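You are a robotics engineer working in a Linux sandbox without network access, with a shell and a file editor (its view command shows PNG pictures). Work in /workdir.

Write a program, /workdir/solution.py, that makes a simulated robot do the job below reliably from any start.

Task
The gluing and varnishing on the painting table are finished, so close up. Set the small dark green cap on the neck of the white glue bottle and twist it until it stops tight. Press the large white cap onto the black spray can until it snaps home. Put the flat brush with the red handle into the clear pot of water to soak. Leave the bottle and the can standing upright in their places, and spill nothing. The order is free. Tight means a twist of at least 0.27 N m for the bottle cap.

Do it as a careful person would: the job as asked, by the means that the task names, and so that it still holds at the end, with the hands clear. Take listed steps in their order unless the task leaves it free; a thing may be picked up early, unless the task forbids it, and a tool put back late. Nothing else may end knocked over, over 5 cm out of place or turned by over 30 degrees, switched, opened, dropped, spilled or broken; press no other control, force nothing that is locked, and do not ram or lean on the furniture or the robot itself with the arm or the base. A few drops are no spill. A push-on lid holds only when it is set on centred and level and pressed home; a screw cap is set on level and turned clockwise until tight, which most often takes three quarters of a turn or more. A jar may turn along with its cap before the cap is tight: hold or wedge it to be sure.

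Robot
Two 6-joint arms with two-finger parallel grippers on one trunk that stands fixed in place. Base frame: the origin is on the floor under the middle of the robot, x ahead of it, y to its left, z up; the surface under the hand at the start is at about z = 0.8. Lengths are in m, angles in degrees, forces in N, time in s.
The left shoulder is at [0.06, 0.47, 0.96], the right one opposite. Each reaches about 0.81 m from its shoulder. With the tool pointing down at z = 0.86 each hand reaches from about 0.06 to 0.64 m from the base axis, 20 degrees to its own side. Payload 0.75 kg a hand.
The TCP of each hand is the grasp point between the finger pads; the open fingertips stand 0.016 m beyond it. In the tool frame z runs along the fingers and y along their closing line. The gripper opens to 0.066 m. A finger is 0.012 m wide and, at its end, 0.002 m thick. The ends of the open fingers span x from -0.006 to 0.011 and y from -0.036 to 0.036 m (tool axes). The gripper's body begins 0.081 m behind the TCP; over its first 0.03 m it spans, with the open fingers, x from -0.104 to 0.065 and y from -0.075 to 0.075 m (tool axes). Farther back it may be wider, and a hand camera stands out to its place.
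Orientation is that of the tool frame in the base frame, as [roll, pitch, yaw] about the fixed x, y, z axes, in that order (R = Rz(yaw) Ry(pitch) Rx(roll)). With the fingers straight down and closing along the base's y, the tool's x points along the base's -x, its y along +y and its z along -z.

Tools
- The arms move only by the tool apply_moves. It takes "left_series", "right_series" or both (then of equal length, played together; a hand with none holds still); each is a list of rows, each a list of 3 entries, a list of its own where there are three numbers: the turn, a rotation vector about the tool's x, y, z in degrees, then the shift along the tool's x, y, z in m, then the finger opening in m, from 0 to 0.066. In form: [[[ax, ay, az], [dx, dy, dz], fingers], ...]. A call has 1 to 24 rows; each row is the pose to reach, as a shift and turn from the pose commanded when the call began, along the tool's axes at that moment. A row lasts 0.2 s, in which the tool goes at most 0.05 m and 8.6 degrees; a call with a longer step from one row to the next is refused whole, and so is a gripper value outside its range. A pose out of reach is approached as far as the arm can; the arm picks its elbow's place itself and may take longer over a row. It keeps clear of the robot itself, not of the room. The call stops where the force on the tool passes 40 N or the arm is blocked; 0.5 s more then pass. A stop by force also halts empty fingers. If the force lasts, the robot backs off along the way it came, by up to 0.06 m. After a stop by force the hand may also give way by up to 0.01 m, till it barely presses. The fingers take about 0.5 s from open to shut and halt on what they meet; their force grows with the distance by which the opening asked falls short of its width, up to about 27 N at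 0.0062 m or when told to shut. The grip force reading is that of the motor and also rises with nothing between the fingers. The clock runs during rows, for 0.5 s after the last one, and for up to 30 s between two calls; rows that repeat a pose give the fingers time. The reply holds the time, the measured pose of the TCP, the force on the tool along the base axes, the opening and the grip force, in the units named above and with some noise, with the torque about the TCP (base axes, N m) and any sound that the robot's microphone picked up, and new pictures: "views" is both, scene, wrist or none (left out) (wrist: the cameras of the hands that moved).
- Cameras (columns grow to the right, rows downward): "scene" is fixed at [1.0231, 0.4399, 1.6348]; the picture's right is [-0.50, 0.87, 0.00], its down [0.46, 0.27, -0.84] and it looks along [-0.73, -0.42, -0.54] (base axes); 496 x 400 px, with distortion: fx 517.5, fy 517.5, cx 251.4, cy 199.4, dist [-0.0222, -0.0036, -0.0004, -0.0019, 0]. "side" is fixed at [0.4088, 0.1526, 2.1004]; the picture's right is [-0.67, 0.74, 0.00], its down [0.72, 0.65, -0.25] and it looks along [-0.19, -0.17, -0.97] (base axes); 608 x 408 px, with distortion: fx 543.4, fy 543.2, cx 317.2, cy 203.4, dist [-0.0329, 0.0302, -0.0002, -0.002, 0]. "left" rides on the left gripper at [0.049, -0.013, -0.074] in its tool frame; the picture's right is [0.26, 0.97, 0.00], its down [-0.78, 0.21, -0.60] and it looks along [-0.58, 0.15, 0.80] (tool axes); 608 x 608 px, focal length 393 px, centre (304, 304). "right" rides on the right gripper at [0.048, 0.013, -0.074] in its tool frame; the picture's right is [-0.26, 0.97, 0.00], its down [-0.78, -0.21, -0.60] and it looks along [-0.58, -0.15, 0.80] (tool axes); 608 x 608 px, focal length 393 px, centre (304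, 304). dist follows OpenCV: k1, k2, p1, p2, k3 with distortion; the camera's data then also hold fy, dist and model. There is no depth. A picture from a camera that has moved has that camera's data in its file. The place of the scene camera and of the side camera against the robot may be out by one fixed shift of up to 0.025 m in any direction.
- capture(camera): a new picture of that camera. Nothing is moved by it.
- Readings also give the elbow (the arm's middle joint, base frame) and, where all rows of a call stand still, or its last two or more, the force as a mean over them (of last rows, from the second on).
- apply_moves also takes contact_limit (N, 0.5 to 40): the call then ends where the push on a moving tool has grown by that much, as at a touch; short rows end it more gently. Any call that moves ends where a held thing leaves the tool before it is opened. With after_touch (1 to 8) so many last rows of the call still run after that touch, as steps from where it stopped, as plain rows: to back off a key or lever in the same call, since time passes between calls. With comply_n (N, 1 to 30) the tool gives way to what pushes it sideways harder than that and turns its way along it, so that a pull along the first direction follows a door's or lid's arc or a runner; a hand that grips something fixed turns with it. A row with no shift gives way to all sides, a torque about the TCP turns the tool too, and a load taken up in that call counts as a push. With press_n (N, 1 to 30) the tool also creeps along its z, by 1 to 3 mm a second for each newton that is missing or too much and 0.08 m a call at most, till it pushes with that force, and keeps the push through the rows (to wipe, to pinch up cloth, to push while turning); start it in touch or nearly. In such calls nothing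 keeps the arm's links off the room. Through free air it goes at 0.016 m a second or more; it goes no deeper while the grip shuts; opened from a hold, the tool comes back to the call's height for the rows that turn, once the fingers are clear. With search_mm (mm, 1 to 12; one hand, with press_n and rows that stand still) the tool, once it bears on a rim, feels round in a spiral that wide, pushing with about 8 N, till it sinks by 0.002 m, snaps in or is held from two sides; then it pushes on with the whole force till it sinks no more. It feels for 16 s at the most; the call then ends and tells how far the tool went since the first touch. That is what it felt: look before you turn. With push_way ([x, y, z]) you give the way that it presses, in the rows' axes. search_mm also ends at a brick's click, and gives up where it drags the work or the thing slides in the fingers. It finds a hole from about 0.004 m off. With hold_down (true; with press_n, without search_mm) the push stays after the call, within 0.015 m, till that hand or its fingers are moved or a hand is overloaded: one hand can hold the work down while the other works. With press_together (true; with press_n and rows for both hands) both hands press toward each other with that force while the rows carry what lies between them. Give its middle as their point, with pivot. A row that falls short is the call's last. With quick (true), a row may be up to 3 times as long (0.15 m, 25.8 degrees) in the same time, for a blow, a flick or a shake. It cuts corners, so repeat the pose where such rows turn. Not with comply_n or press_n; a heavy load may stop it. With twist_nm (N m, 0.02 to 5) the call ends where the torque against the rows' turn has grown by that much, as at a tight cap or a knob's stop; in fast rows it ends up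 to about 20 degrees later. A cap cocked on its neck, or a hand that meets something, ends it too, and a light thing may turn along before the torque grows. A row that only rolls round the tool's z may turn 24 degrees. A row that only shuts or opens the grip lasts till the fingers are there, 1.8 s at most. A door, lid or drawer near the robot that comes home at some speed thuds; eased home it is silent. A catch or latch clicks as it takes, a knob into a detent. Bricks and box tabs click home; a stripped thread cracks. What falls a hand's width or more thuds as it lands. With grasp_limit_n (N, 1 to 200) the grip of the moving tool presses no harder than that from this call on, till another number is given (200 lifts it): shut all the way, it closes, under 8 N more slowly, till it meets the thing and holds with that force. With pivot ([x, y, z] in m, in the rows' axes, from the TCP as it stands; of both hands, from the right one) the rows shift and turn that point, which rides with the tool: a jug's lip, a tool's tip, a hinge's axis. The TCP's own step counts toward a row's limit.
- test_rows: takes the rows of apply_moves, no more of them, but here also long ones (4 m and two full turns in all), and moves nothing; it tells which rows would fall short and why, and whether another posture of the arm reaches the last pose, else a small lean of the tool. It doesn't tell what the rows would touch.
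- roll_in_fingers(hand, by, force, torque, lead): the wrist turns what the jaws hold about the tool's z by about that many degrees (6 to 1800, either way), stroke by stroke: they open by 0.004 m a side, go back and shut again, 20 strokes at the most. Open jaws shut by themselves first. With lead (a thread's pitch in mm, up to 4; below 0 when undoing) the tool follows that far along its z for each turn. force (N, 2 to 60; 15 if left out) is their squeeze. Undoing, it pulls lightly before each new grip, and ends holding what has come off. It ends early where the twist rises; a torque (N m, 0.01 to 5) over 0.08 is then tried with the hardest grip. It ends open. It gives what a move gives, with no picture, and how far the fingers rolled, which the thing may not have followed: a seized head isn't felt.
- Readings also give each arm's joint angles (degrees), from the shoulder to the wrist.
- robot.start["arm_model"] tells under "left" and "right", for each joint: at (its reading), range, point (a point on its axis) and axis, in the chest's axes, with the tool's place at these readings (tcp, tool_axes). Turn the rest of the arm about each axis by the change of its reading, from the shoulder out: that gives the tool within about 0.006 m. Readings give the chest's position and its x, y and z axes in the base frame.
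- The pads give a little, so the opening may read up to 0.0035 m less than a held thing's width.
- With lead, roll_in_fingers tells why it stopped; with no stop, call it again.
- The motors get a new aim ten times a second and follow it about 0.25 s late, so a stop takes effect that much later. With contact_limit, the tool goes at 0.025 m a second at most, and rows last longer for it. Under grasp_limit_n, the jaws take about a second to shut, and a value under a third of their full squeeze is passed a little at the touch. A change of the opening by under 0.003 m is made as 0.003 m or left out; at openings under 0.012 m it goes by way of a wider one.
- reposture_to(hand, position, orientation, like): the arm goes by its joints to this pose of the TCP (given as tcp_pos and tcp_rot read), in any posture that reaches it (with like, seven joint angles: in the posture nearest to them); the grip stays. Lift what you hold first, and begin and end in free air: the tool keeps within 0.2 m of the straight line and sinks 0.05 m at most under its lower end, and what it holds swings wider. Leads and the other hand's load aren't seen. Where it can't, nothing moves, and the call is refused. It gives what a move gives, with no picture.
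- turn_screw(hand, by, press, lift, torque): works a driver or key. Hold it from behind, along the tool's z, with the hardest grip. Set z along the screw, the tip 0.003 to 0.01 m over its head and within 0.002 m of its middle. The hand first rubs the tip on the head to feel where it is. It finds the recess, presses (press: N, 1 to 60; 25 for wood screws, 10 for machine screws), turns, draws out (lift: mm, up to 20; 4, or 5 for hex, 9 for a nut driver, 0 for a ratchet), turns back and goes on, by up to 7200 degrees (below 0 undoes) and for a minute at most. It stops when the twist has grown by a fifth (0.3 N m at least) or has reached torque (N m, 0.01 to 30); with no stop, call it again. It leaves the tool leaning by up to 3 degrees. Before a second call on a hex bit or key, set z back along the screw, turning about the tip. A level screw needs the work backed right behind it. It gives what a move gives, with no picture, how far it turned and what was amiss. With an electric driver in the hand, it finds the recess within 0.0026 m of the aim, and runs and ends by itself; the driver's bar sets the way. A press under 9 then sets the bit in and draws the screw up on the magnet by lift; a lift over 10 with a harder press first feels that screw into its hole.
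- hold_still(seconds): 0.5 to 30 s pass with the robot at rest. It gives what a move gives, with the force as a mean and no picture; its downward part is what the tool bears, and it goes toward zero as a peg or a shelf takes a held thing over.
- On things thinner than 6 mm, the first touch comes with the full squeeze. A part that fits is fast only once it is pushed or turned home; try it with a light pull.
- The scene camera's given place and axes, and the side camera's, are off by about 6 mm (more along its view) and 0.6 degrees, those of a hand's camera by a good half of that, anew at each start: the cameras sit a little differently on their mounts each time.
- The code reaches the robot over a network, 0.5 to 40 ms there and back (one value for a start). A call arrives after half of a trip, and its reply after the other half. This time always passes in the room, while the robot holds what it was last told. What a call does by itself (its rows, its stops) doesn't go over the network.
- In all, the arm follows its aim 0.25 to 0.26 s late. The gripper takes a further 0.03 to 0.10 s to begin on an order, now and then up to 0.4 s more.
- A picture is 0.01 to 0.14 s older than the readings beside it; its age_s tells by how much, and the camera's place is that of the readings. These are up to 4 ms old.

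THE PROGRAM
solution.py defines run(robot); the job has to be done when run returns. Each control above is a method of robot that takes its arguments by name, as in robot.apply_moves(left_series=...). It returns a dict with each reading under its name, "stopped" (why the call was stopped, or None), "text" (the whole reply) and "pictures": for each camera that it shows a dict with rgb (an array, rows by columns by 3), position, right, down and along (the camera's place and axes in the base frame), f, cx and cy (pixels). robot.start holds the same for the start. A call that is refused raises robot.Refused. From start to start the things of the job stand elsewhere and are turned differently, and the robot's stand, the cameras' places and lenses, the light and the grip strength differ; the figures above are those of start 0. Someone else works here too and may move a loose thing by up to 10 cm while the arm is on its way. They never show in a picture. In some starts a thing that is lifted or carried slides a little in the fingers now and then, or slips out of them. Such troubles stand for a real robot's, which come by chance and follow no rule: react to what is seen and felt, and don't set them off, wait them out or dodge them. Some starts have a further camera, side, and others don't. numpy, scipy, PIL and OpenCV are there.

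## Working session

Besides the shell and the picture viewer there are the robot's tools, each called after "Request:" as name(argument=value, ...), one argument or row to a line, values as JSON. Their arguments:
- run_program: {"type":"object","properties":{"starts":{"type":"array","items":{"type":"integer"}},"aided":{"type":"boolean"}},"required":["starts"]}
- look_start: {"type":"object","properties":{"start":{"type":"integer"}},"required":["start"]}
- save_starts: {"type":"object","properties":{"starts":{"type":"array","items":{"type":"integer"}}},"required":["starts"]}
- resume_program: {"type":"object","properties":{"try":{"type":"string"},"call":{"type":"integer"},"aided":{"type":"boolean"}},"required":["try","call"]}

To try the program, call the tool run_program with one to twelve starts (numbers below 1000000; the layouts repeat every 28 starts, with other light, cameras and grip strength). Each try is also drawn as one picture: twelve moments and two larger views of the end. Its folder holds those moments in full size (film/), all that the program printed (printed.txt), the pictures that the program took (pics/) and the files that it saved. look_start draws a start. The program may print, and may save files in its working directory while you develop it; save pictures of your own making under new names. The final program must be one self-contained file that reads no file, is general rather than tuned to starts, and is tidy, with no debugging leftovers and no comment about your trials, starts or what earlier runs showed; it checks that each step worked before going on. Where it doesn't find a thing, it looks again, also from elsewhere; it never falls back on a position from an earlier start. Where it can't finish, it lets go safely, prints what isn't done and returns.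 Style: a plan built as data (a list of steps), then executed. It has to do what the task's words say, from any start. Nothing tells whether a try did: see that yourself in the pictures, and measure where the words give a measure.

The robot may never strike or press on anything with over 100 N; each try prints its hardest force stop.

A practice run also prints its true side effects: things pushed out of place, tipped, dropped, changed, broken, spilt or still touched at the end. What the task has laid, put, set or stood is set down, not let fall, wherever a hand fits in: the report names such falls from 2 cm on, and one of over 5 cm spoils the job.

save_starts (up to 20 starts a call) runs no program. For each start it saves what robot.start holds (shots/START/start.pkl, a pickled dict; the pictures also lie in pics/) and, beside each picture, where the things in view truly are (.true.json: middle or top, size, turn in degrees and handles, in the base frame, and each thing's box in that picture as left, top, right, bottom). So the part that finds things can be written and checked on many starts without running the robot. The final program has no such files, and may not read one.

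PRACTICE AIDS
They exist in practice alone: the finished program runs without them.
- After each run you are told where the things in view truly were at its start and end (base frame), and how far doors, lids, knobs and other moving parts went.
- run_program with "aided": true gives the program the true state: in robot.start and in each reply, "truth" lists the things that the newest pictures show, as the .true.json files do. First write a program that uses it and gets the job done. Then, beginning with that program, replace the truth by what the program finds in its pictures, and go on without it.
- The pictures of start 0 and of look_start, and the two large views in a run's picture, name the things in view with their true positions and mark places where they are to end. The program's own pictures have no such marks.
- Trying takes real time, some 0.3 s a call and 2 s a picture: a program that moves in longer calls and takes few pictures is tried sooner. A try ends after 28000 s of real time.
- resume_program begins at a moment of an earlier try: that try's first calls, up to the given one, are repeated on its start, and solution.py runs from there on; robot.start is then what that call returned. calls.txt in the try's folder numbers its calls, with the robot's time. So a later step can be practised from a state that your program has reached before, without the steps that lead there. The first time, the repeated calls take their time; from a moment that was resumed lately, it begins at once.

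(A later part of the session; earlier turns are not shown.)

Request:
run_program(
  starts=[5,10,19,24],
  aided=true,
)

```text
start 5: the program ran to its end; ended at 1001 s after 494 calls; force stops 4, the hardest at 55 N; side effects: water pot tipped; spilled 248 ml or g; water pot was pushed out of place; something was spilt; picture: runs/026_start5/film.png
truly, at the start (base frame, m): glue bottle middle [0.424, 0.248, 0.878], turned -2.0 degrees; spray can middle [0.301, -0.168, 0.905], turned 130.0 degrees; small brush middle [0.356, 0.06, 0.805], turned 179.0 degrees; brush pot middle [0.413, -0.035, 0.86], turned 14.0 degrees; spray nozzle middle [0.301, -0.168, 1.022], slid to -0.0 (shut 0.0, open 0.003); bottle cap middle [0.34, 0.18, 0.809], turned -90.0 degrees; spray can cap middle [0.36, -0.26, 0.827], turned -90.0 degrees
truly, at the end (base frame, m): glue bottle middle [0.472, 0.181, 0.878], turned 9.0 degrees; spray can middle [0.301, -0.168, 0.905], turned 130.0 degrees; small brush middle [0.457, 0.032, 0.811], turned 148.0 degrees; brush pot middle [0.339, 0.11, 0.846], turned -129.0 degrees; spray can cap middle [0.301, -0.168, 1.016], turned -111.0 degrees; spray nozzle middle [0.301, -0.168, 1.022], slid to -0.0 (shut 0.0, open 0.003); bottle cap middle [0.472, 0.181, 0.957], turned -47.0 degrees
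truly, parts that move: spray nozzle slides from 0 (shut) to 3 (open) mm: -0 at the start, -0 to -0 on the way, -0 at the end
Trouble while trying to put the brush into the pot: the left hand has no room to work.
Trouble while trying to put the brush into the pot: did not find the pot.
Trouble while trying to put the brush into the pot: did not find the pot.
Trouble while trying to put the brush into the pot: did not find the pot.
Trouble while trying to twist the green cap tight: the bottle is no longer there.
Trouble while backing off: row 1 steps farther than a row can; nothing moved.
Trouble while trying to twist the green cap tight: row 1 steps farther than a row can; nothing moved.
Trouble while backing off: row 1 steps farther than a row can; nothing moved.
Trouble while trying to twist the green cap tight: the jaws missed the bottle.
Trouble while backing off: row 1 steps farther than a row can; nothing moved.
Trouble while trying to twist the green cap tight: row 1 steps farther than a row can; nothing moved.
Trouble while trying to put the glue bottle back in its place: the bottle cannot be carried by a loose cap.
Trouble while trying to put the glue bottle back in its place: the bottle cannot be carried by a loose cap.
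Trouble while trying to put the glue bottle back in its place: the bottle cannot be carried by a loose cap.
Trouble while trying to put the glue bottle back in its place: the bottle cannot be carried by a loose cap.
Not done: put the brush into the pot; twist the green cap tight; put the glue bottle back in its place.

start 10: the program ran to its end; ended at 2065 s after 805 calls; force stops 0; side effects: spray matt tipped; spray matt was pushed out of place; picture: runs/026_start10/film.png
truly, at the start (base frame, m): glue bottle middle [0.459, 0.201, 0.878], turned 26.0 degrees; spray can middle [0.451, -0.19, 0.905], turned 46.0 degrees; small brush middle [0.276, -0.118, 0.805], turned 81.0 degrees; brush pot middle [0.384, 0.086, 0.86], turned -95.0 degrees; spray nozzle middle [0.451, -0.19, 1.022], slid to -0.0 (shut 0.0, open 0.003); spray can cap middle [0.36, -0.21, 0.827], turned -90.0 degrees; bottle cap middle [0.34, 0.23, 0.809], turned -90.0 degrees
truly, at the end (base frame, m): glue bottle middle [0.459, 0.201, 0.878], turned 26.0 degrees; spray can middle [0.337, -0.113, 0.832], turned 76.0 degrees; small brush middle [0.256, -0.067, 0.805], turned 71.0 degrees; brush pot middle [0.384, 0.086, 0.86], turned -95.0 degrees; spray can cap middle [0.35, -0.219, 0.827], turned -81.0 degrees; bottle cap middle [0.34, 0.23, 0.809], turned -90.0 degrees; spray nozzle middle [0.224, -0.086, 0.832], slid to -0.0 (shut 0.0, open 0.003)
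truly, parts that move: spray nozzle slides from 0 (shut) to 3 (open) mm: -0 at the start, -0 to -0 on the way, -0 at the end
Trouble while trying to press the white cap onto the spray can: the can cap did not snap home.
Trouble while trying to press the white cap onto the spray can: the right hand has no room to work.
Trouble while trying to press the white cap onto the spray can: did not find the can.
Trouble while trying to press the white cap onto the spray can: did not find the can.
Trouble while trying to put the brush into the pot: could not make sure where the brush is.
Trouble while trying to put the brush into the pot: could not make sure where the brush is.
Trouble while trying to put the brush into the pot: could not make sure where the brush is.
Trouble while trying to put the brush into the pot: could not make sure where the brush is.
Trouble while trying to set the green cap on the glue bottle: there is no spot with room to work on the bottle.
Trouble while trying to set the green cap on the glue bottle: there is no spot with room to work on the bottle.
Trouble while trying to set the green cap on the glue bottle: there is no spot with room to work on the bottle.
Trouble while trying to set the green cap on the glue bottle: there is no spot with room to work on the bottle.
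Not done: press the white cap onto the spray can; put the brush into the pot; set the green cap on the glue bottle; twist the green cap tight.

start 19: the program ran to its end; ended at 1434 s after 774 calls; force stops 0; side effects: none; picture: runs/026_start19/film.png
truly, at the start (base frame, m): glue bottle middle [0.484, 0.021, 0.878], turned -132.0 degrees; spray can middle [0.387, -0.221, 0.905], turned 23.0 degrees; small brush middle [0.313, -0.068, 0.805], turned -99.0 degrees; brush pot middle [0.472, -0.097, 0.86], turned -148.0 degrees; spray nozzle middle [0.387, -0.221, 1.022], slid to -0.0 (shut 0.0, open 0.003); bottle cap middle [0.39, 0.13, 0.809], turned -90.0 degrees; spray can cap middle [0.41, -0.31, 0.827], turned -90.0 degrees
truly, at the end (base frame, m): glue bottle middle [0.48, 0.021, 0.878], turned -165.0 degrees; spray can middle [0.385, -0.224, 0.905], turned 25.0 degrees; small brush middle [0.481, -0.106, 0.887], turned 134.0 degrees; brush pot middle [0.472, -0.097, 0.86], turned -148.0 degrees; spray can cap middle [0.385, -0.224, 1.016], turned -116.0 degrees; spray nozzle middle [0.385, -0.224, 1.022], slid to -0.0 (shut 0.0, open 0.003); bottle cap middle [0.48, 0.021, 0.951], turned 48.0 degrees
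truly, parts that move: spray nozzle slides from 0 (shut) to 3 (open) mm: -0 at the start, -0 to -0 on the way, -0 at the end
Trouble while trying to press the white cap onto the spray can: the can cap does not sit properly in the jaws.
Trouble while trying to press the white cap onto the spray can: the can cap did not snap home.
Trouble while trying to put the brush into the pot: the right arm was stopped: stopped in row 10 (right hand): the held thing left the tool; the commanded pose is now the measured one.
Trouble while trying to put the brush into the pot: the left hand has no room to work.
Trouble while trying to put the brush into the pot: the left hand has no room to work.
Trouble while trying to put the brush into the pot: the brush does not stand in the pot.
Trouble while trying to twist the green cap tight: row 1 steps farther than a row can; nothing moved.
Trouble while trying to twist the green cap tight: row 1 steps farther than a row can; nothing moved.
Trouble while trying to put the glue bottle back in its place: the left hand met something.
Not done: put the brush into the pot.

start 24: the program ran to its end; ended at 1496 s after 706 calls; force stops 0; side effects: none; picture: runs/026_start24/film.png
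truly, at the start (base frame, m): glue bottle middle [0.47, 0.273, 0.878], turned -98.0 degrees; spray can middle [0.449, -0.132, 0.905], turned 12.0 degrees; small brush middle [0.276, 0.167, 0.805], turned 95.0 degrees; brush pot middle [0.374, 0.012, 0.86], turned -61.0 degrees; spray nozzle middle [0.449, -0.132, 1.022], slid to -0.0 (shut 0.0, open 0.003); spray can cap middle [0.36, -0.16, 0.827], turned -90.0 degrees; bottle cap middle [0.34, 0.28, 0.809], turned -90.0 degrees
truly, at the end (base frame, m): glue bottle middle [0.468, 0.275, 0.878], turned -101.0 degrees; spray can middle [0.449, -0.132, 0.905], turned 12.0 degrees; small brush middle [0.385, 0.005, 0.887], turned 143.0 degrees; brush pot middle [0.374, 0.012, 0.86], turned -61.0 degrees; bottle cap middle [0.468, 0.275, 0.951], turned 56.0 degrees; spray nozzle middle [0.449, -0.132, 1.022], slid to -0.0 (shut 0.0, open 0.003); spray can cap middle [0.359, -0.136, 0.827], turned -82.0 degrees
truly, parts that move: spray nozzle slides from 0 (shut) to 3 (open) mm: -0 at the start, -0 to -0 on the way, -0 at the end
Trouble while trying to press the white cap onto the spray can: the can cap does not sit properly in the jaws.
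Trouble while trying to press the white cap onto the spray can: the can cap did not snap home.
Trouble while backing off: row 1 steps farther than a row can; nothing moved.
Trouble while trying to press the white cap onto the spray can: did not find the can and the can cap.
Trouble while trying to press the white cap onto the spray can: the can cap does not sit properly in the jaws.
Trouble while trying to put the brush into the pot: the brush does not stand in the pot.
Trouble while trying to put the brush into the pot: the left hand has no room to work.
Trouble while trying to put the brush into the pot: the left hand has no room to work.
Trouble while trying to put the brush into the pot: could not make sure where the brush is.
Not done: press the white cap onto the spray can; put the brush into the pot.
```

```bash
cd /workdir; for d in $(ls -d runs/* | tail -4); do echo $d; cat $d/printed.txt; grep -E '=====|!!!!!|>>|END|REFUSED|Error|False' $d/dev.txt | cut -c1-200; done
```

```text
runs/026_start10
Trouble while trying to press the white cap onto the spray can: the can cap did not snap home.
Trouble while trying to press the white cap onto the spray can: the right hand has no room to work.
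Trouble while trying to press the white cap onto the spray can: did not find the can.
Trouble while trying to press the white cap onto the spray can: did not find the can.
Trouble while trying to put the brush into the pot: could not make sure where the brush is.
Trouble while trying to put the brush into the pot: could not make sure where the brush is.
Trouble while trying to put the brush into the pot: could not make sure where the brush is.
Trouble while trying to put the brush into the pot: could not make sure where the brush is.
Trouble while trying to set the green cap on the glue bottle: there is no spot with room to work on the bottle.
Trouble while trying to set the green cap on the glue bottle: there is no spot with room to work on the bottle.
Trouble while trying to set the green cap on the glue bottle: there is no spot with room to work on the bottle.
Trouble while trying to set the green cap on the glue bottle: there is no spot with room to work on the bottle.
Not done: press the white cap onto the spray can; put the brush into the pot; set the green cap on the glue bottle; twist the green cap tight.
  0 ===== survey 0.0
 33 ===== take_can_cap 64.9
 50 ===== press_can_cap 105.8
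 64 !!!!! Trouble('the can cap did not snap home')
 64 ===== make_safe 136.1
119 ===== take_can_cap 236.0
133 ===== press_can_cap 272.7
137 !!!!! Trouble('the right hand has no room to work')
137 ===== make_safe 286.1
184 locate can 14 False sup 0.26 p [0.3451, -0.2185, 0.7988] moved [19.0, -410.4, -1.2] err [-6.9, -95.5]
184 ===== make_safe 381.0
217 locate can 14 False sup 0.21 p [0.6155, -0.0076, 0.7986] moved [289.3, -199.6, -1.4] err [263.5, 115.4]
217 ===== make_safe 457.4
217 ===== park 457.4
217 ===== take_brush 457.4
221 locate brush 1 False sup 0.34 p [0.6544, 0.384, 0.8005] moved [162.2, 480.2, 5.5] err [392.4, 453.0]
238 locate can 7 False sup 0.22 p [0.6264, -0.4578, 0.8] moved [300.2, -649.7, 0.1] err [282.4, -341.8]
241 locate brush 1 False sup 0.34 p [0.6249, 0.3548, 0.8039] moved [133.2, 425.1, 8.4] err [364.9, 422.8]
257 locate can 7 False sup 0.26 p [0.3747, -0.4656, 0.8014] moved [48.5, -657.5, 1.5] err [30.7, -349.6]
260 locate brush 1 False sup 0.3 p [0.4894, 0.222, 0.7992] moved [-11.0, 220.5, 1.4] err [229.4, 290.0]
276 locate can 7 False sup 0.26 p [0.3222, 0.1994, 0.7998] moved [-4.0, 7.5, -0.2] err [-21.8, 315.4]
279 locate brush 1 False sup 0.45 p [0.6364, 0.404, 0.8015] moved [148.5, 827.5, 4.7] err [376.4, 472.0]
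296 locate can 7 False sup 0.26 p [0.4262, -0.423, 0.7977] moved [100.0, -615.0, -2.3] err [82.2, -307.0]
299 locate brush 1 False sup 0.34 p [0.4907, -0.4238, 0.7957] moved [2.3, -2.1, -0.7] err [230.7, -355.8]
316 locate can 7 False sup 0.25 p [0.3749, -0.4658, 0.8013] moved [48.8, -657.7, 1.3] err [30.9, -349.8]
316 !!!!! Trouble('could not make sure where the brush is')
316 ===== make_safe 724.8
349 locate can 14 False sup 0.19 p [0.6085, -0.0118, 0.7991] moved [282.3, -203.7, -0.8] err [264.5, 104.2]
349 ===== take_brush 799.8
351 locate brush 1 False sup 0.3 p [0.4759, -0.4195, 0.7999] moved [-13.4, 5.2, 4.8] err [215.9, -351.5]
368 locate can 7 False sup 0.21 p [0.6474, -0.2975, 0.8026] moved [321.2, -489.5, 2.6] err [303.4, -181.5]
370 locate brush 1 False sup 0.31 p [0.4902, -0.4234, 0.793] moved [1.5, -1.4, -1.8] err [230.2, -355.4]
387 locate can 7 False sup 0.27 p [0.3747, -0.4655, 0.8017] moved [48.5, -657.4, 1.7] err [30.7, -349.5]
389 locate brush 1 False sup 0.29 p [0.4906, -0.4266, 0.7929] moved [1.0, -4.3, -0.9] err [230.6, -358.6]
406 locate bottle cap 7 False sup 0.38 p [0.5837, -0.5023, 0.7991] moved [245.0, -729.8, -1.4] err [243.7, -732.3]
406 locate can 7 False sup 0.26 p [0.3447, -0.2186, 0.7986] moved [18.5, -410.5, -1.4] err [0.7, -102.6]
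408 locate brush 1 False sup 0.29 p [0.4913, -0.4518, 0.7999] moved [2.1, -29.6, 6.0] err [231.3, -383.8]
425 locate can 7 False sup 0.23 p [0.6224, -0.4574, 0.8008] moved [296.3, -649.3, 0.9] err [278.4, -341.4]
427 locate brush 1 False sup 0.3 p [0.4763, -0.416, 0.8001] moved [-13.1, 5.5, 6.3] err [216.3, -348.0]
444 locate can 7 False sup 0.27 p [0.3747, -0.4656, 0.8012] moved [48.5, -657.6, 1.3] err [30.7, -349.6]
444 !!!!! Trouble('could not make sure where the brush is')
444 ===== make_safe 1075.1
477 locate can 14 False sup 0.2 p [0.6206, -0.1049, 0.8001] moved [294.4, -296.8, 0.2] err [276.6, 11.1]
477 ===== take_brush 1147.2
480 locate brush 1 False sup 0.31 p [0.4751, -0.0991, 0.8002] moved [-16.2, -26.0, 2.4] err [215.1, -31.1]
497 locate can 7 False sup 0.26 p [0.6283, -0.4575, 0.7991] moved [302.1, -649.4, -0.9] err [284.3, -341.5]
500 locate brush 1 False sup 0.34 p [0.6487, 0.3546, 0.8026] moved [156.7, 424.6, 7.6] err [388.7, 422.6]
516 locate can 7 False sup 0.25 p [0.345, -0.2186, 0.7985] moved [18.8, -410.5, -1.5] err [1.0, -102.6]
518 locate brush 1 False sup 0.34 p [0.4904, 0.2266, 0.8002] moved [-2.2, 296.4, 6.3] err [230.4, 294.6]
534 locate can 7 False sup 0.24 p [0.6655, -0.3768, 0.7987] moved [339.3, -568.7, -1.3] err [328.5, -263.8]
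537 locate brush 1 False sup 0.4 p [0.6444, 0.4081, 0.8039] moved [156.9, 831.0, 6.9] err [388.4, 475.1]
554 locate can 7 False sup 0.22 p [0.6471, -0.2983, 0.8028] moved [320.9, -490.2, 2.9] err [310.1, -185.3]
557 locate brush 1 False sup 0.38 p [0.6376, 0.4151, 0.801] moved [149.7, 836.4, 4.7] err [381.6, 482.1]
574 locate bottle cap 7 False sup 0.34 p [0.5847, -0.5042, 0.7999] moved [246.8, -734.0, -0.2] err [244.7, -734.2]
574 locate can 7 False sup 0.24 p [0.3242, 0.1975, 0.8053] moved [-2.0, 5.6, 5.3] err [-12.8, 310.5]
574 !!!!! Trouble('could not make sure where the brush is')
574 ===== make_safe 1422.9
607 locate can 14 False sup 0.18 p [0.3191, 0.2371, 0.8015] moved [-7.1, 45.2, 1.5] err [-17.9, 350.1]
607 ===== take_brush 1494.4
609 locate brush 1 False sup 0.32 p [0.4943, -0.4864, 0.8003] moved [5.2, -62.7, 4.3] err [238.3, -419.4]
626 locate can 7 False sup 0.25 p [0.5337, -0.3918, 0.8038] moved [207.5, -583.7, 3.9] err [196.7, -278.8]
628 locate brush 1 False sup 0.33 p [0.4919, -0.4319, 0.7999] moved [3.5, -10.2, 4.4] err [235.9, -364.9]
645 locate can 7 False sup 0.27 p [0.3238, 0.1985, 0.8054] moved [-2.4, 6.6, 5.5] err [-13.2, 311.5]
647 locate brush 1 False sup 0.34 p [0.4761, -0.4151, 0.7996] moved [-13.0, 8.0, 4.5] err [220.1, -348.1]
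664 locate can 7 False sup 0.26 p [0.3245, 0.2037, 0.8021] moved [-1.6, 11.8, 2.1] err [-12.5, 316.7]
666 locate brush 1 False sup 0.32 p [0.4906, -0.4271, 0.7935] moved [1.8, -3.5, -1.0] err [234.6, -360.1]
683 locate can 7 False sup 0.22 p [0.6237, -0.4571, 0.8007] moved [297.5, -649.0, 0.7] err [286.7, -344.1]
685 locate brush 1 False sup 0.3 p [0.4922, -0.4318, 0.7999] moved [3.1, -10.4, 5.2] err [236.2, -364.8]
702 locate bottle cap 7 False sup 0.33 p [0.5848, -0.503, 0.8003] moved [246.7, -732.5, -0.0] err [244.8, -733.0]
702 locate can 7 False sup 0.27 p [0.3239, 0.1967, 0.806] moved [-2.3, 4.8, 6.0] err [-13.1, 309.7]
702 !!!!! Trouble('could not make sure where the brush is')
702 ===== make_safe 1777.3
703 ===== park 1786.8
703 ===== bring_bottle 1786.8
703 !!!!! Trouble('there is no spot with room to work on the bottle')
703 ===== make_safe 1786.8
735 locate can 14 False sup 0.2 p [0.6096, -0.0115, 0.7985] moved [283.5, -203.4, -1.4] err [272.6, 101.5]
735 ===== bring_bottle 1860.3
735 !!!!! Trouble('there is no spot with room to work on the bottle')
735 ===== make_safe 1860.3
768 locate can 14 False sup 0.18 p [0.4541, 0.4891, 0.8032] moved [127.9, 297.2, 3.2] err [117.1, 602.1]
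768 ===== bring_bottle 1948.0
768 !!!!! Trouble('there is no spot with room to work on the bottle')
768 ===== make_safe 1948.0
804 locate can 14 False sup 0.22 p [0.5315, 0.039, 0.8012] moved [205.3, -152.9, 1.3] err [194.5, 152.0]
804 locate brush 14 False sup 0.39 p [0.4916, -0.072, 0.7976] moved [-0.1, 254.5, -0.6] err [235.6, -5.0]
804 ===== bring_bottle 2041.8
804 !!!!! Trouble('there is no spot with room to work on the bottle')
804 ===== make_safe 2041.8
805 ===== return_bottle 2065.2
805 ===== park 2065.2
805 END 2065.2 grip 0.2 24.3
runs/026_start19
Trouble while trying to press the white cap onto the spray can: the can cap does not sit properly in the jaws.
Trouble while trying to press the white cap onto the spray can: the can cap did not snap home.
Trouble while trying to put the brush into the pot: the right arm was stopped: stopped in row 10 (right hand): the held thing left the tool; the commanded pose is now the measured one.
Trouble while trying to put the brush into the pot: the left hand has no room to work.
Trouble while trying to put the brush into the pot: the left hand has no room to work.
Trouble while trying to put the brush into the pot: the brush does not stand in the pot.
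Trouble while trying to twist the green cap tight: row 1 steps farther than a row can; nothing moved.
Trouble while trying to twist the green cap tight: row 1 steps farther than a row can; nothing moved.
Trouble while trying to put the glue bottle back in its place: the left hand met something.
Not done: put the brush into the pot.
  0 ===== survey 0.0
 33 ===== take_can_cap 64.4
 50 !!!!! Trouble('the can cap does not sit properly in the jaws')
 50 ===== make_safe 103.4
 93 ===== take_can_cap 182.1
110 ===== press_can_cap 215.9
131 !!!!! Trouble('the can cap did not snap home')
131 ===== make_safe 251.5
185 ===== take_can_cap 353.4
202 ===== press_can_cap 388.4
221    >> apply_moves ['heard: snap']
225 ===== park 423.5
226 ===== take_brush 427.2
244 ===== dip_brush 460.5
245    >> apply_moves ['stopped in row 10 (right hand): the held thing left the tool; the commanded pose is now the measured one']
245 !!!!! Trouble('the right arm was stopped: stopped in row 10 (right hand): the held thing left the tool; the commanded pose is now the measured one')
245 ===== make_safe 464.0
280 ===== take_brush 535.3
299 ===== dip_brush 576.0
299 !!!!! Trouble('the left hand has no room to work')
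299 ===== make_safe 576.0
340 ===== take_brush 652.8
357 ===== dip_brush 690.3
357 !!!!! Trouble('the left hand has no room to work')
357 ===== make_safe 690.3
401 ===== take_brush 772.9
419 ===== dip_brush 812.5
436 !!!!! Trouble('the brush does not stand in the pot')
436 ===== make_safe 841.3
440 ===== park 855.6
440 ===== bring_bottle 855.6
473 ===== take_bottle_cap 893.4
489 ===== set_bottle_cap 909.3
502    >> apply_moves ['the left tool went since the first touch: [0.0026, -0.0017, -0.0086]', 'stopped in row 12 (left hand): it sank and bears again, or is held from two sides; the commanded pose is
506 ===== hold_bottle 937.5
509    >> apply_moves ["right hand out of reach, approached as far as the arm can: row 10 (row 10: the arm can't take that pose from this posture; short by 0.012 m and 4.0 degrees)"]
509 REFUSED apply_moves row 1 steps farther than a row can; nothing moved
509 !!!!! Refused('row 1 steps farther than a row can; nothing moved')
509 ===== make_safe 947.3
543 ===== hold_bottle 1019.4
558 ===== screw_bottle_cap 1058.3
597 ===== release_bottle 1110.5
603    >> apply_moves ["right hand out of reach, approached as far as the arm can: row 22 (row 22: the arm can't take that pose from this posture; short by 0.004 m and 1.0 degrees)"]
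603 REFUSED apply_moves row 1 steps farther than a row can; nothing moved
603 !!!!! Refused('row 1 steps farther than a row can; nothing moved')
603 ===== make_safe 1122.9
641 ===== hold_bottle 1205.4
653 ===== screw_bottle_cap 1238.3
671 ===== release_bottle 1261.7
679 ===== return_bottle 1282.7
699    >> apply_moves ['stopped in row 7 (left hand): the held thing left the tool; the commanded pose is now the measured one']
699 !!!!! Trouble('the left hand met something')
699 ===== make_safe 1305.9
737 ===== return_bottle 1382.3
769 ===== park 1426.4
772 END 1434.4 grip 32.9 32.9
runs/026_start24
Trouble while trying to press the white cap onto the spray can: the can cap does not sit properly in the jaws.
Trouble while trying to press the white cap onto the spray can: the can cap did not snap home.
Trouble while backing off: row 1 steps farther than a row can; nothing moved.
Trouble while trying to press the white cap onto the spray can: did not find the can and the can cap.
Trouble while trying to press the white cap onto the spray can: the can cap does not sit properly in the jaws.
Trouble while trying to put the brush into the pot: the brush does not stand in the pot.
Trouble while trying to put the brush into the pot: the left hand has no room to work.
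Trouble while trying to put the brush into the pot: the left hand has no room to work.
Trouble while trying to put the brush into the pot: could not make sure where the brush is.
Not done: press the white cap onto the spray can; put the brush into the pot.
  0 ===== survey 0.0
 33 ===== take_can_cap 64.9
 52 !!!!! Trouble('the can cap does not sit properly in the jaws')
 52 ===== make_safe 107.7
 95 ===== take_can_cap 187.3
111 ===== press_can_cap 224.9
129 !!!!! Trouble('the can cap did not snap home')
129 ===== make_safe 256.4
138    >> apply_moves ["right hand out of reach, approached as far as the arm can: row 19 (row 19: the arm can't take that pose from this posture; short by 0.008 m and 0.0 degrees)"]
138 REFUSED apply_moves row 1 steps farther than a row can; nothing moved
138 !!!!! Refused('row 1 steps farther than a row can; nothing moved')
174 locate can 14 False sup 0.36 p [0.4514, -0.1297, 0.7992] moved [-0.1, -0.7, -2.1] err [2.4, 2.3]
174 ===== make_safe 343.6
220 ===== take_can_cap 443.2
239 !!!!! Trouble('the can cap does not sit properly in the jaws')
239 ===== make_safe 479.1
248 ===== park 494.9
248 ===== take_brush 494.9
262 ===== dip_brush 519.1
281 !!!!! Trouble('the brush does not stand in the pot')
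281 ===== make_safe 558.3
317 ===== take_brush 633.7
319 locate brush 1 False sup 0.34 p [0.2492, 0.4239, 0.7998] moved [-2.7, 276.5, 2.9] err [-135.8, 418.9]
339 locate brush 1 False sup 0.33 p [0.4959, -0.1652, 0.8023] moved [-14.7, -271.4, 6.5] err [110.9, -170.2]
355 !!!!! Trouble('the left hand has no room to work')
355 ===== make_safe 744.7
388 ===== take_brush 815.7
390 locate brush 1 False sup 0.35 p [0.2493, 0.4238, 0.7997] moved [-2.8, 281.3, 3.4] err [-135.7, 418.8]
411 locate brush 1 False sup 0.37 p [0.2529, 0.1383, 0.8007] moved [0.2, -3.3, 5.5] err [-132.1, 133.3]
428 !!!!! Trouble('the left hand has no room to work')
428 ===== make_safe 936.3
461 ===== take_brush 1007.0
463 locate brush 1 False sup 0.35 p [0.2493, 0.4232, 0.7994] moved [-2.9, 282.2, 2.8] err [-135.7, 418.2]
484 locate brush 1 False sup 0.37 p [0.2527, 0.1417, 0.7956] moved [0.0, -1.5, 0.2] err [-132.3, 136.7]
503 locate brush 1 False sup 0.36 p [0.249, 0.4235, 0.7994] moved [-3.5, 278.9, 2.9] err [-136.0, 418.5]
522 locate brush 1 False sup 0.38 p [0.2528, 0.1418, 0.7964] moved [0.5, -2.0, 0.3] err [-132.2, 136.8]
542 locate brush 1 False sup 0.36 p [0.249, 0.4234, 0.7996] moved [-3.6, 280.3, 3.7] err [-136.0, 418.4]
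559 !!!!! Trouble('could not make sure where the brush is')
559 ===== make_safe 1290.3
559 ===== park 1290.3
559 ===== bring_bottle 1290.3
588 ===== take_bottle_cap 1329.6
600 ===== set_bottle_cap 1342.8
614 ===== hold_bottle 1361.5
633 ===== screw_bottle_cap 1390.7
669 ===== release_bottle 1439.7
670    >> apply_moves ["left hand out of reach, approached as far as the arm can: row 1 (row 1: the arm can't take that pose from this posture; short by 0.0 m and 4.0 degrees)"]
677 ===== return_bottle 1460.2
704 ===== park 1491.6
705 END 1495.5 grip 33.6 33.7
runs/026_start5
Trouble while trying to put the brush into the pot: the left hand has no room to work.
Trouble while trying to put the brush into the pot: did not find the pot.
Trouble while trying to put the brush into the pot: did not find the pot.
Trouble while trying to put the brush into the pot: did not find the pot.
Trouble while trying to twist the green cap tight: the bottle is no longer there.
Trouble while backing off: row 1 steps farther than a row can; nothing moved.
Trouble while trying to twist the green cap tight: row 1 steps farther than a row can; nothing moved.
Trouble while backing off: row 1 steps farther than a row can; nothing moved.
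Trouble while trying to twist the green cap tight: the jaws missed the bottle.
Trouble while backing off: row 1 steps farther than a row can; nothing moved.
Trouble while trying to twist the green cap tight: row 1 steps farther than a row can; nothing moved.
Trouble while trying to put the glue bottle back in its place: the bottle cannot be carried by a loose cap.
Trouble while trying to put the glue bottle back in its place: the bottle cannot be carried by a loose cap.
Trouble while trying to put the glue bottle back in its place: the bottle cannot be carried by a loose cap.
Trouble while trying to put the glue bottle back in its place: the bottle cannot be carried by a loose cap.
Not done: put the brush into the pot; twist the green cap tight; put the glue bottle back in its place.
  0 ===== survey 0.0
 33 ===== take_can_cap 65.9
 47 ===== press_can_cap 101.7
 57    >> apply_moves ['heard: snap']
 61 ===== park 126.0
 62 ===== take_brush 130.0
114 ===== dip_brush 217.8
117 locate pot 1 False sup 0.44 p [0.6077, -0.4559, 0.8005] moved [187.2, -421.3, -1.2] err [194.7, -420.9]
136 !!!!! Trouble('the left hand has no room to work')
136 ===== make_safe 267.0
137    >> apply_moves ['stopped in row 20 (left hand): the held thing left the tool; the commanded pose is now the measured one']
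179 locate pot 14 False sup 0.28 p [0.3676, -0.4277, 0.7978] moved [-151.3, -50.8, -2.6] err [4.6, -520.7]
179 ===== make_safe 365.8
212 locate pot 14 False sup 0.3 p [0.3679, -0.4257, 0.7973] moved [-151.0, -48.7, -3.0] err [4.9, -518.7]
212 ===== make_safe 440.6
245 locate pot 14 False sup 0.25 p [0.367, -0.4201, 0.8015] moved [-152.0, -43.2, 1.2] err [4.0, -513.1]
245 ===== make_safe 516.8
246 ===== park 530.5
246 ===== bring_bottle 530.5
277 ===== take_bottle_cap 565.8
293 ===== set_bottle_cap 583.6
302    >> apply_moves ['the left tool went since the first touch: [0.001, -0.0008, -0.0085]', 'stopped in row 12 (left hand): it sank and bears again, or is held from two sides; the commanded pose is 
306 ===== hold_bottle 605.6
314    >> apply_moves ['stops so far: 1, the hardest at 52 N', 'stopped in row 3 (right hand): the force on the tool passed its limit at 52 N (the readings are from after the stop); the commanded pose
315    >> apply_moves ['stops so far: 1, the hardest at 52 N']
316    >> apply_moves ['stops so far: 1, the hardest at 52 N']
317 locate bottle 1 False sup 0.43 p [0.4376, 0.139, 0.8019] moved [8.2, 10.5, 0.1] err [4.6, 1.0]
317 !!!!! Trouble('the bottle is no longer there')
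317 ===== make_safe 622.9
318    >> apply_moves ['stops so far: 1, the hardest at 52 N']
319    >> apply_moves ["right hand out of reach, approached as far as the arm can: row 13 (row 13: the arm can't take that pose from this posture; short by 0.015 m and 3.0 degrees)", 'stops so far: 1,
319 REFUSED apply_moves row 1 steps farther than a row can; nothing moved
319 !!!!! Refused('row 1 steps farther than a row can; nothing moved')
320    >> apply_moves ["right hand out of reach, approached as far as the arm can: row 2 (row 2: the arm can't take that pose from this posture; short by 0.007 m and 1.0 degrees)", 'stops so far: 1, t
320 REFUSED apply_moves row 1 steps farther than a row can; nothing moved
320 ===== make_safe 632.2
321    >> apply_moves ["right hand out of reach, approached as far as the arm can: row 1 (row 1: the arm can't take that pose from this posture; short by 0.005 m and 1.0 degrees)", 'stops so far: 1, t
321 REFUSED apply_moves row 1 steps farther than a row can; nothing moved
321 !!!!! Refused('row 1 steps farther than a row can; nothing moved')
322    >> apply_moves ['stops so far: 1, the hardest at 52 N']
323    >> apply_moves ['stops so far: 1, the hardest at 52 N']
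324    >> apply_moves ['stops so far: 1, the hardest at 52 N']
326    >> apply_moves ['stops so far: 1, the hardest at 52 N']
328    >> apply_moves ['stops so far: 1, the hardest at 52 N']
330    >> apply_moves ['stops so far: 1, the hardest at 52 N']
332    >> apply_moves ['stops so far: 1, the hardest at 52 N']
334    >> apply_moves ['stops so far: 1, the hardest at 52 N']
335    >> apply_moves ['stops so far: 1, the hardest at 52 N']
336    >> apply_moves ['stops so far: 1, the hardest at 52 N']
338    >> apply_moves ['stops so far: 1, the hardest at 52 N']
340    >> apply_moves ['stops so far: 1, the hardest at 52 N']
342    >> apply_moves ['stops so far: 1, the hardest at 52 N']
344    >> apply_moves ['stops so far: 1, the hardest at 52 N']
346    >> apply_moves ['stops so far: 1, the hardest at 52 N']
348    >> apply_moves ['stops so far: 1, the hardest at 52 N']
350    >> apply_moves ['stops so far: 1, the hardest at 52 N']
351    >> apply_moves ['stops so far: 1, the hardest at 52 N']
352    >> apply_moves ['stops so far: 1, the hardest at 52 N']
354    >> apply_moves ['stops so far: 1, the hardest at 52 N']
355 locate pot 14 False sup 0.29 p [0.3657, -0.4257, 0.7997] moved [-153.2, -48.8, -0.6] err [3.7, -510.7]
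355 ===== hold_bottle 702.7
356    >> apply_moves ['stops so far: 1, the hardest at 52 N']
357    >> apply_moves ['stops so far: 1, the hardest at 52 N']
359    >> apply_moves ['stops so far: 1, the hardest at 52 N']
360    >> apply_moves ['stops so far: 1, the hardest at 52 N']
361    >> apply_moves ['stops so far: 1, the hardest at 52 N']
362    >> apply_moves ['stops so far: 1, the hardest at 52 N']
363    >> apply_moves ['stops so far: 2, the hardest at 55 N', 'stopped in row 3 (right hand): the force on the tool passed its limit at 55 N (the readings are from after the stop); the commanded pose
364    >> apply_moves ['stops so far: 2, the hardest at 55 N']
365    >> apply_moves ['stops so far: 2, the hardest at 55 N']
367    >> apply_moves ['stops so far: 2, the hardest at 55 N']
368    >> apply_moves ['stops so far: 2, the hardest at 55 N']
369    >> apply_moves ['stops so far: 2, the hardest at 55 N']
370    >> apply_moves ['stops so far: 2, the hardest at 55 N']
371    >> apply_moves ['stops so far: 2, the hardest at 55 N']
372    >> apply_moves ['stops so far: 3, the hardest at 55 N', 'stopped in row 3 (right hand): the force on the tool passed its limit at 54 N (the readings are from after the stop); the commanded pose
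373    >> apply_moves ['stops so far: 3, the hardest at 55 N']
374    >> apply_moves ['stops so far: 3, the hardest at 55 N']
375    >> apply_moves ['stops so far: 3, the hardest at 55 N']
376    >> apply_moves ['stops so far: 3, the hardest at 55 N']
377    >> apply_moves ['stops so far: 3, the hardest at 55 N']
378    >> apply_moves ['stops so far: 4, the hardest at 55 N', 'stopped in row 3 (right hand): the force on the tool passed its limit at 54 N (the readings are from after the stop); the commanded pose
379    >> apply_moves ['stops so far: 4, the hardest at 55 N']
380    >> apply_moves ['stops so far: 4, the hardest at 55 N']
381    >> apply_moves ['stops so far: 4, the hardest at 55 N']
381 !!!!! Trouble('the jaws missed the bottle')
381 ===== make_safe 756.6
382    >> apply_moves ['stops so far: 4, the hardest at 55 N']
383    >> apply_moves ['stops so far: 4, the hardest at 55 N']
384    >> apply_moves ["right hand out of reach, approached as far as the arm can: row 13 (row 13: the arm can't take that pose from this posture; short by 0.019 m and 4.0 degrees)", 'stops so far: 4,
384 REFUSED apply_moves row 1 steps farther than a row can; nothing moved
384 !!!!! Refused('row 1 steps farther than a row can; nothing moved')
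385    >> apply_moves ["right hand out of reach, approached as far as the arm can: row 2 (row 2: the arm can't take that pose from this posture; short by 0.007 m and 2.0 degrees)", 'stops so far: 4, t
385 REFUSED apply_moves row 1 steps farther than a row can; nothing moved
385 ===== make_safe 765.0
386    >> apply_moves ['stops so far: 4, the hardest at 55 N']
387    >> apply_moves ['stops so far: 4, the hardest at 55 N']
387 ===== return_bottle 771.8
387 !!!!! Trouble('the bottle cannot be carried by a loose cap')
387 ===== make_safe 771.8
388    >> apply_moves ['stops so far: 4, the hardest at 55 N']
389    >> apply_moves ['stops so far: 4, the hardest at 55 N']
391    >> apply_moves ['stops so far: 4, the hardest at 55 N']
393    >> apply_moves ['stops so far: 4, the hardest at 55 N']
395    >> apply_moves ['stops so far: 4, the hardest at 55 N']
397    >> apply_moves ['stops so far: 4, the hardest at 55 N']
399    >> apply_moves ['stops so far: 4, the hardest at 55 N']
400    >> apply_moves ['stops so far: 4, the hardest at 55 N']
401    >> apply_moves ['stops so far: 4, the hardest at 55 N']
403    >> apply_moves ['stops so far: 4, the hardest at 55 N']
405    >> apply_moves ['stops so far: 4, the hardest at 55 N']
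406    >> apply_moves ['stops so far: 4, the hardest at 55 N']
407    >> apply_moves ['stops so far: 4, the hardest at 55 N']
409    >> apply_moves ['stops so far: 4, the hardest at 55 N']
411    >> apply_moves ['stops so far: 4, the hardest at 55 N']
413    >> apply_moves ['stops so far: 4, the hardest at 55 N']
415    >> apply_moves ['stops so far: 4, the hardest at 55 N']
417    >> apply_moves ['stops so far: 4, the hardest at 55 N']
418    >> apply_moves ['stops so far: 4, the hardest at 55 N']
419    >> apply_moves ['stops so far: 4, the hardest at 55 N']
421    >> apply_moves ['stops so far: 4, the hardest at 55 N']
422 locate pot 14 False sup 0.29 p [0.3671, -0.4277, 0.7987] moved [-151.9, -50.8, -1.7] err [28.1, -537.7]
422 ===== return_bottle 839.9
422 !!!!! Trouble('the bottle cannot be carried by a loose cap')
422 ===== make_safe 839.9
423    >> apply_moves ['stops so far: 4, the hardest at 55 N']
424    >> apply_moves ['stops so far: 4, the hardest at 55 N']
426    >> apply_moves ['stops so far: 4, the hardest at 55 N']
428    >> apply_moves ['stops so far: 4, the hardest at 55 N']
430    >> apply_moves ['stops so far: 4, the hardest at 55 N']
432    >> apply_moves ['stops so far: 4, the hardest at 55 N']
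434    >> apply_moves ['stops so far: 4, the hardest at 55 N']
435    >> apply_moves ['stops so far: 4, the hardest at 55 N']
436    >> apply_moves ['stops so far: 4, the hardest at 55 N']
438    >> apply_moves ['stops so far: 4, the hardest at 55 N']
440    >> apply_moves ['stops so far: 4, the hardest at 55 N']
442    >> apply_moves ['stops so far: 4, the hardest at 55 N']
444    >> apply_moves ['stops so far: 4, the hardest at 55 N']
446    >> apply_moves ['stops so far: 4, the hardest at 55 N']
448    >> apply_moves ['stops so far: 4, the hardest at 55 N']
450    >> apply_moves ['stops so far: 4, the hardest at 55 N']
451    >> apply_moves ['stops so far: 4, the hardest at 55 N']
452    >> apply_moves ['stops so far: 4, the hardest at 55 N']
454    >> apply_moves ['stops so far: 4, the hardest at 55 N']
455 locate pot 14 False sup 0.3 p [0.3661, -0.4263, 0.8007] moved [-152.8, -49.4, 0.4] err [27.1, -536.3]
455 ===== return_bottle 916.1
455 !!!!! Trouble('the bottle cannot be carried by a loose cap')
455 ===== make_safe 916.1
456    >> apply_moves ['stops so far: 4, the hardest at 55 N']
458    >> apply_moves ['stops so far: 4, the hardest at 55 N']
460    >> apply_moves ['stops so far: 4, the hardest at 55 N']
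462    >> apply_moves ['stops so far: 4, the hardest at 55 N']
464    >> apply_moves ['stops so far: 4, the hardest at 55 N']
466    >> apply_moves ['stops so far: 4, the hardest at 55 N']
467    >> apply_moves ['stops so far: 4, the hardest at 55 N']
468    >> apply_moves ['stops so far: 4, the hardest at 55 N']
470    >> apply_moves ['stops so far: 4, the hardest at 55 N']
472    >> apply_moves ['stops so far: 4, the hardest at 55 N']
473    >> apply_moves ['stops so far: 4, the hardest at 55 N']
475    >> apply_moves ['stops so far: 4, the hardest at 55 N']
477    >> apply_moves ['stops so far: 4, the hardest at 55 N']
479    >> apply_moves ['stops so far: 4, the hardest at 55 N']
481    >> apply_moves ['stops so far: 4, the hardest at 55 N']
483    >> apply_moves ['stops so far: 4, the hardest at 55 N']
484    >> apply_moves ['stops so far: 4, the hardest at 55 N']
485    >> apply_moves ['stops so far: 4, the hardest at 55 N']
487    >> apply_moves ['stops so far: 4, the hardest at 55 N']
488 locate pot 14 False sup 0.26 p [0.5582, -0.3535, 0.7995] moved [39.3, 23.4, -0.8] err [219.2, -463.5]
488 ===== return_bottle 989.6
488 !!!!! Trouble('the bottle cannot be carried by a loose cap')
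488 ===== make_safe 989.6
489    >> apply_moves ['stops so far: 4, the hardest at 55 N']
489 ===== park 1001.4
489 END 1001.4 grip 26.7 23.4
```

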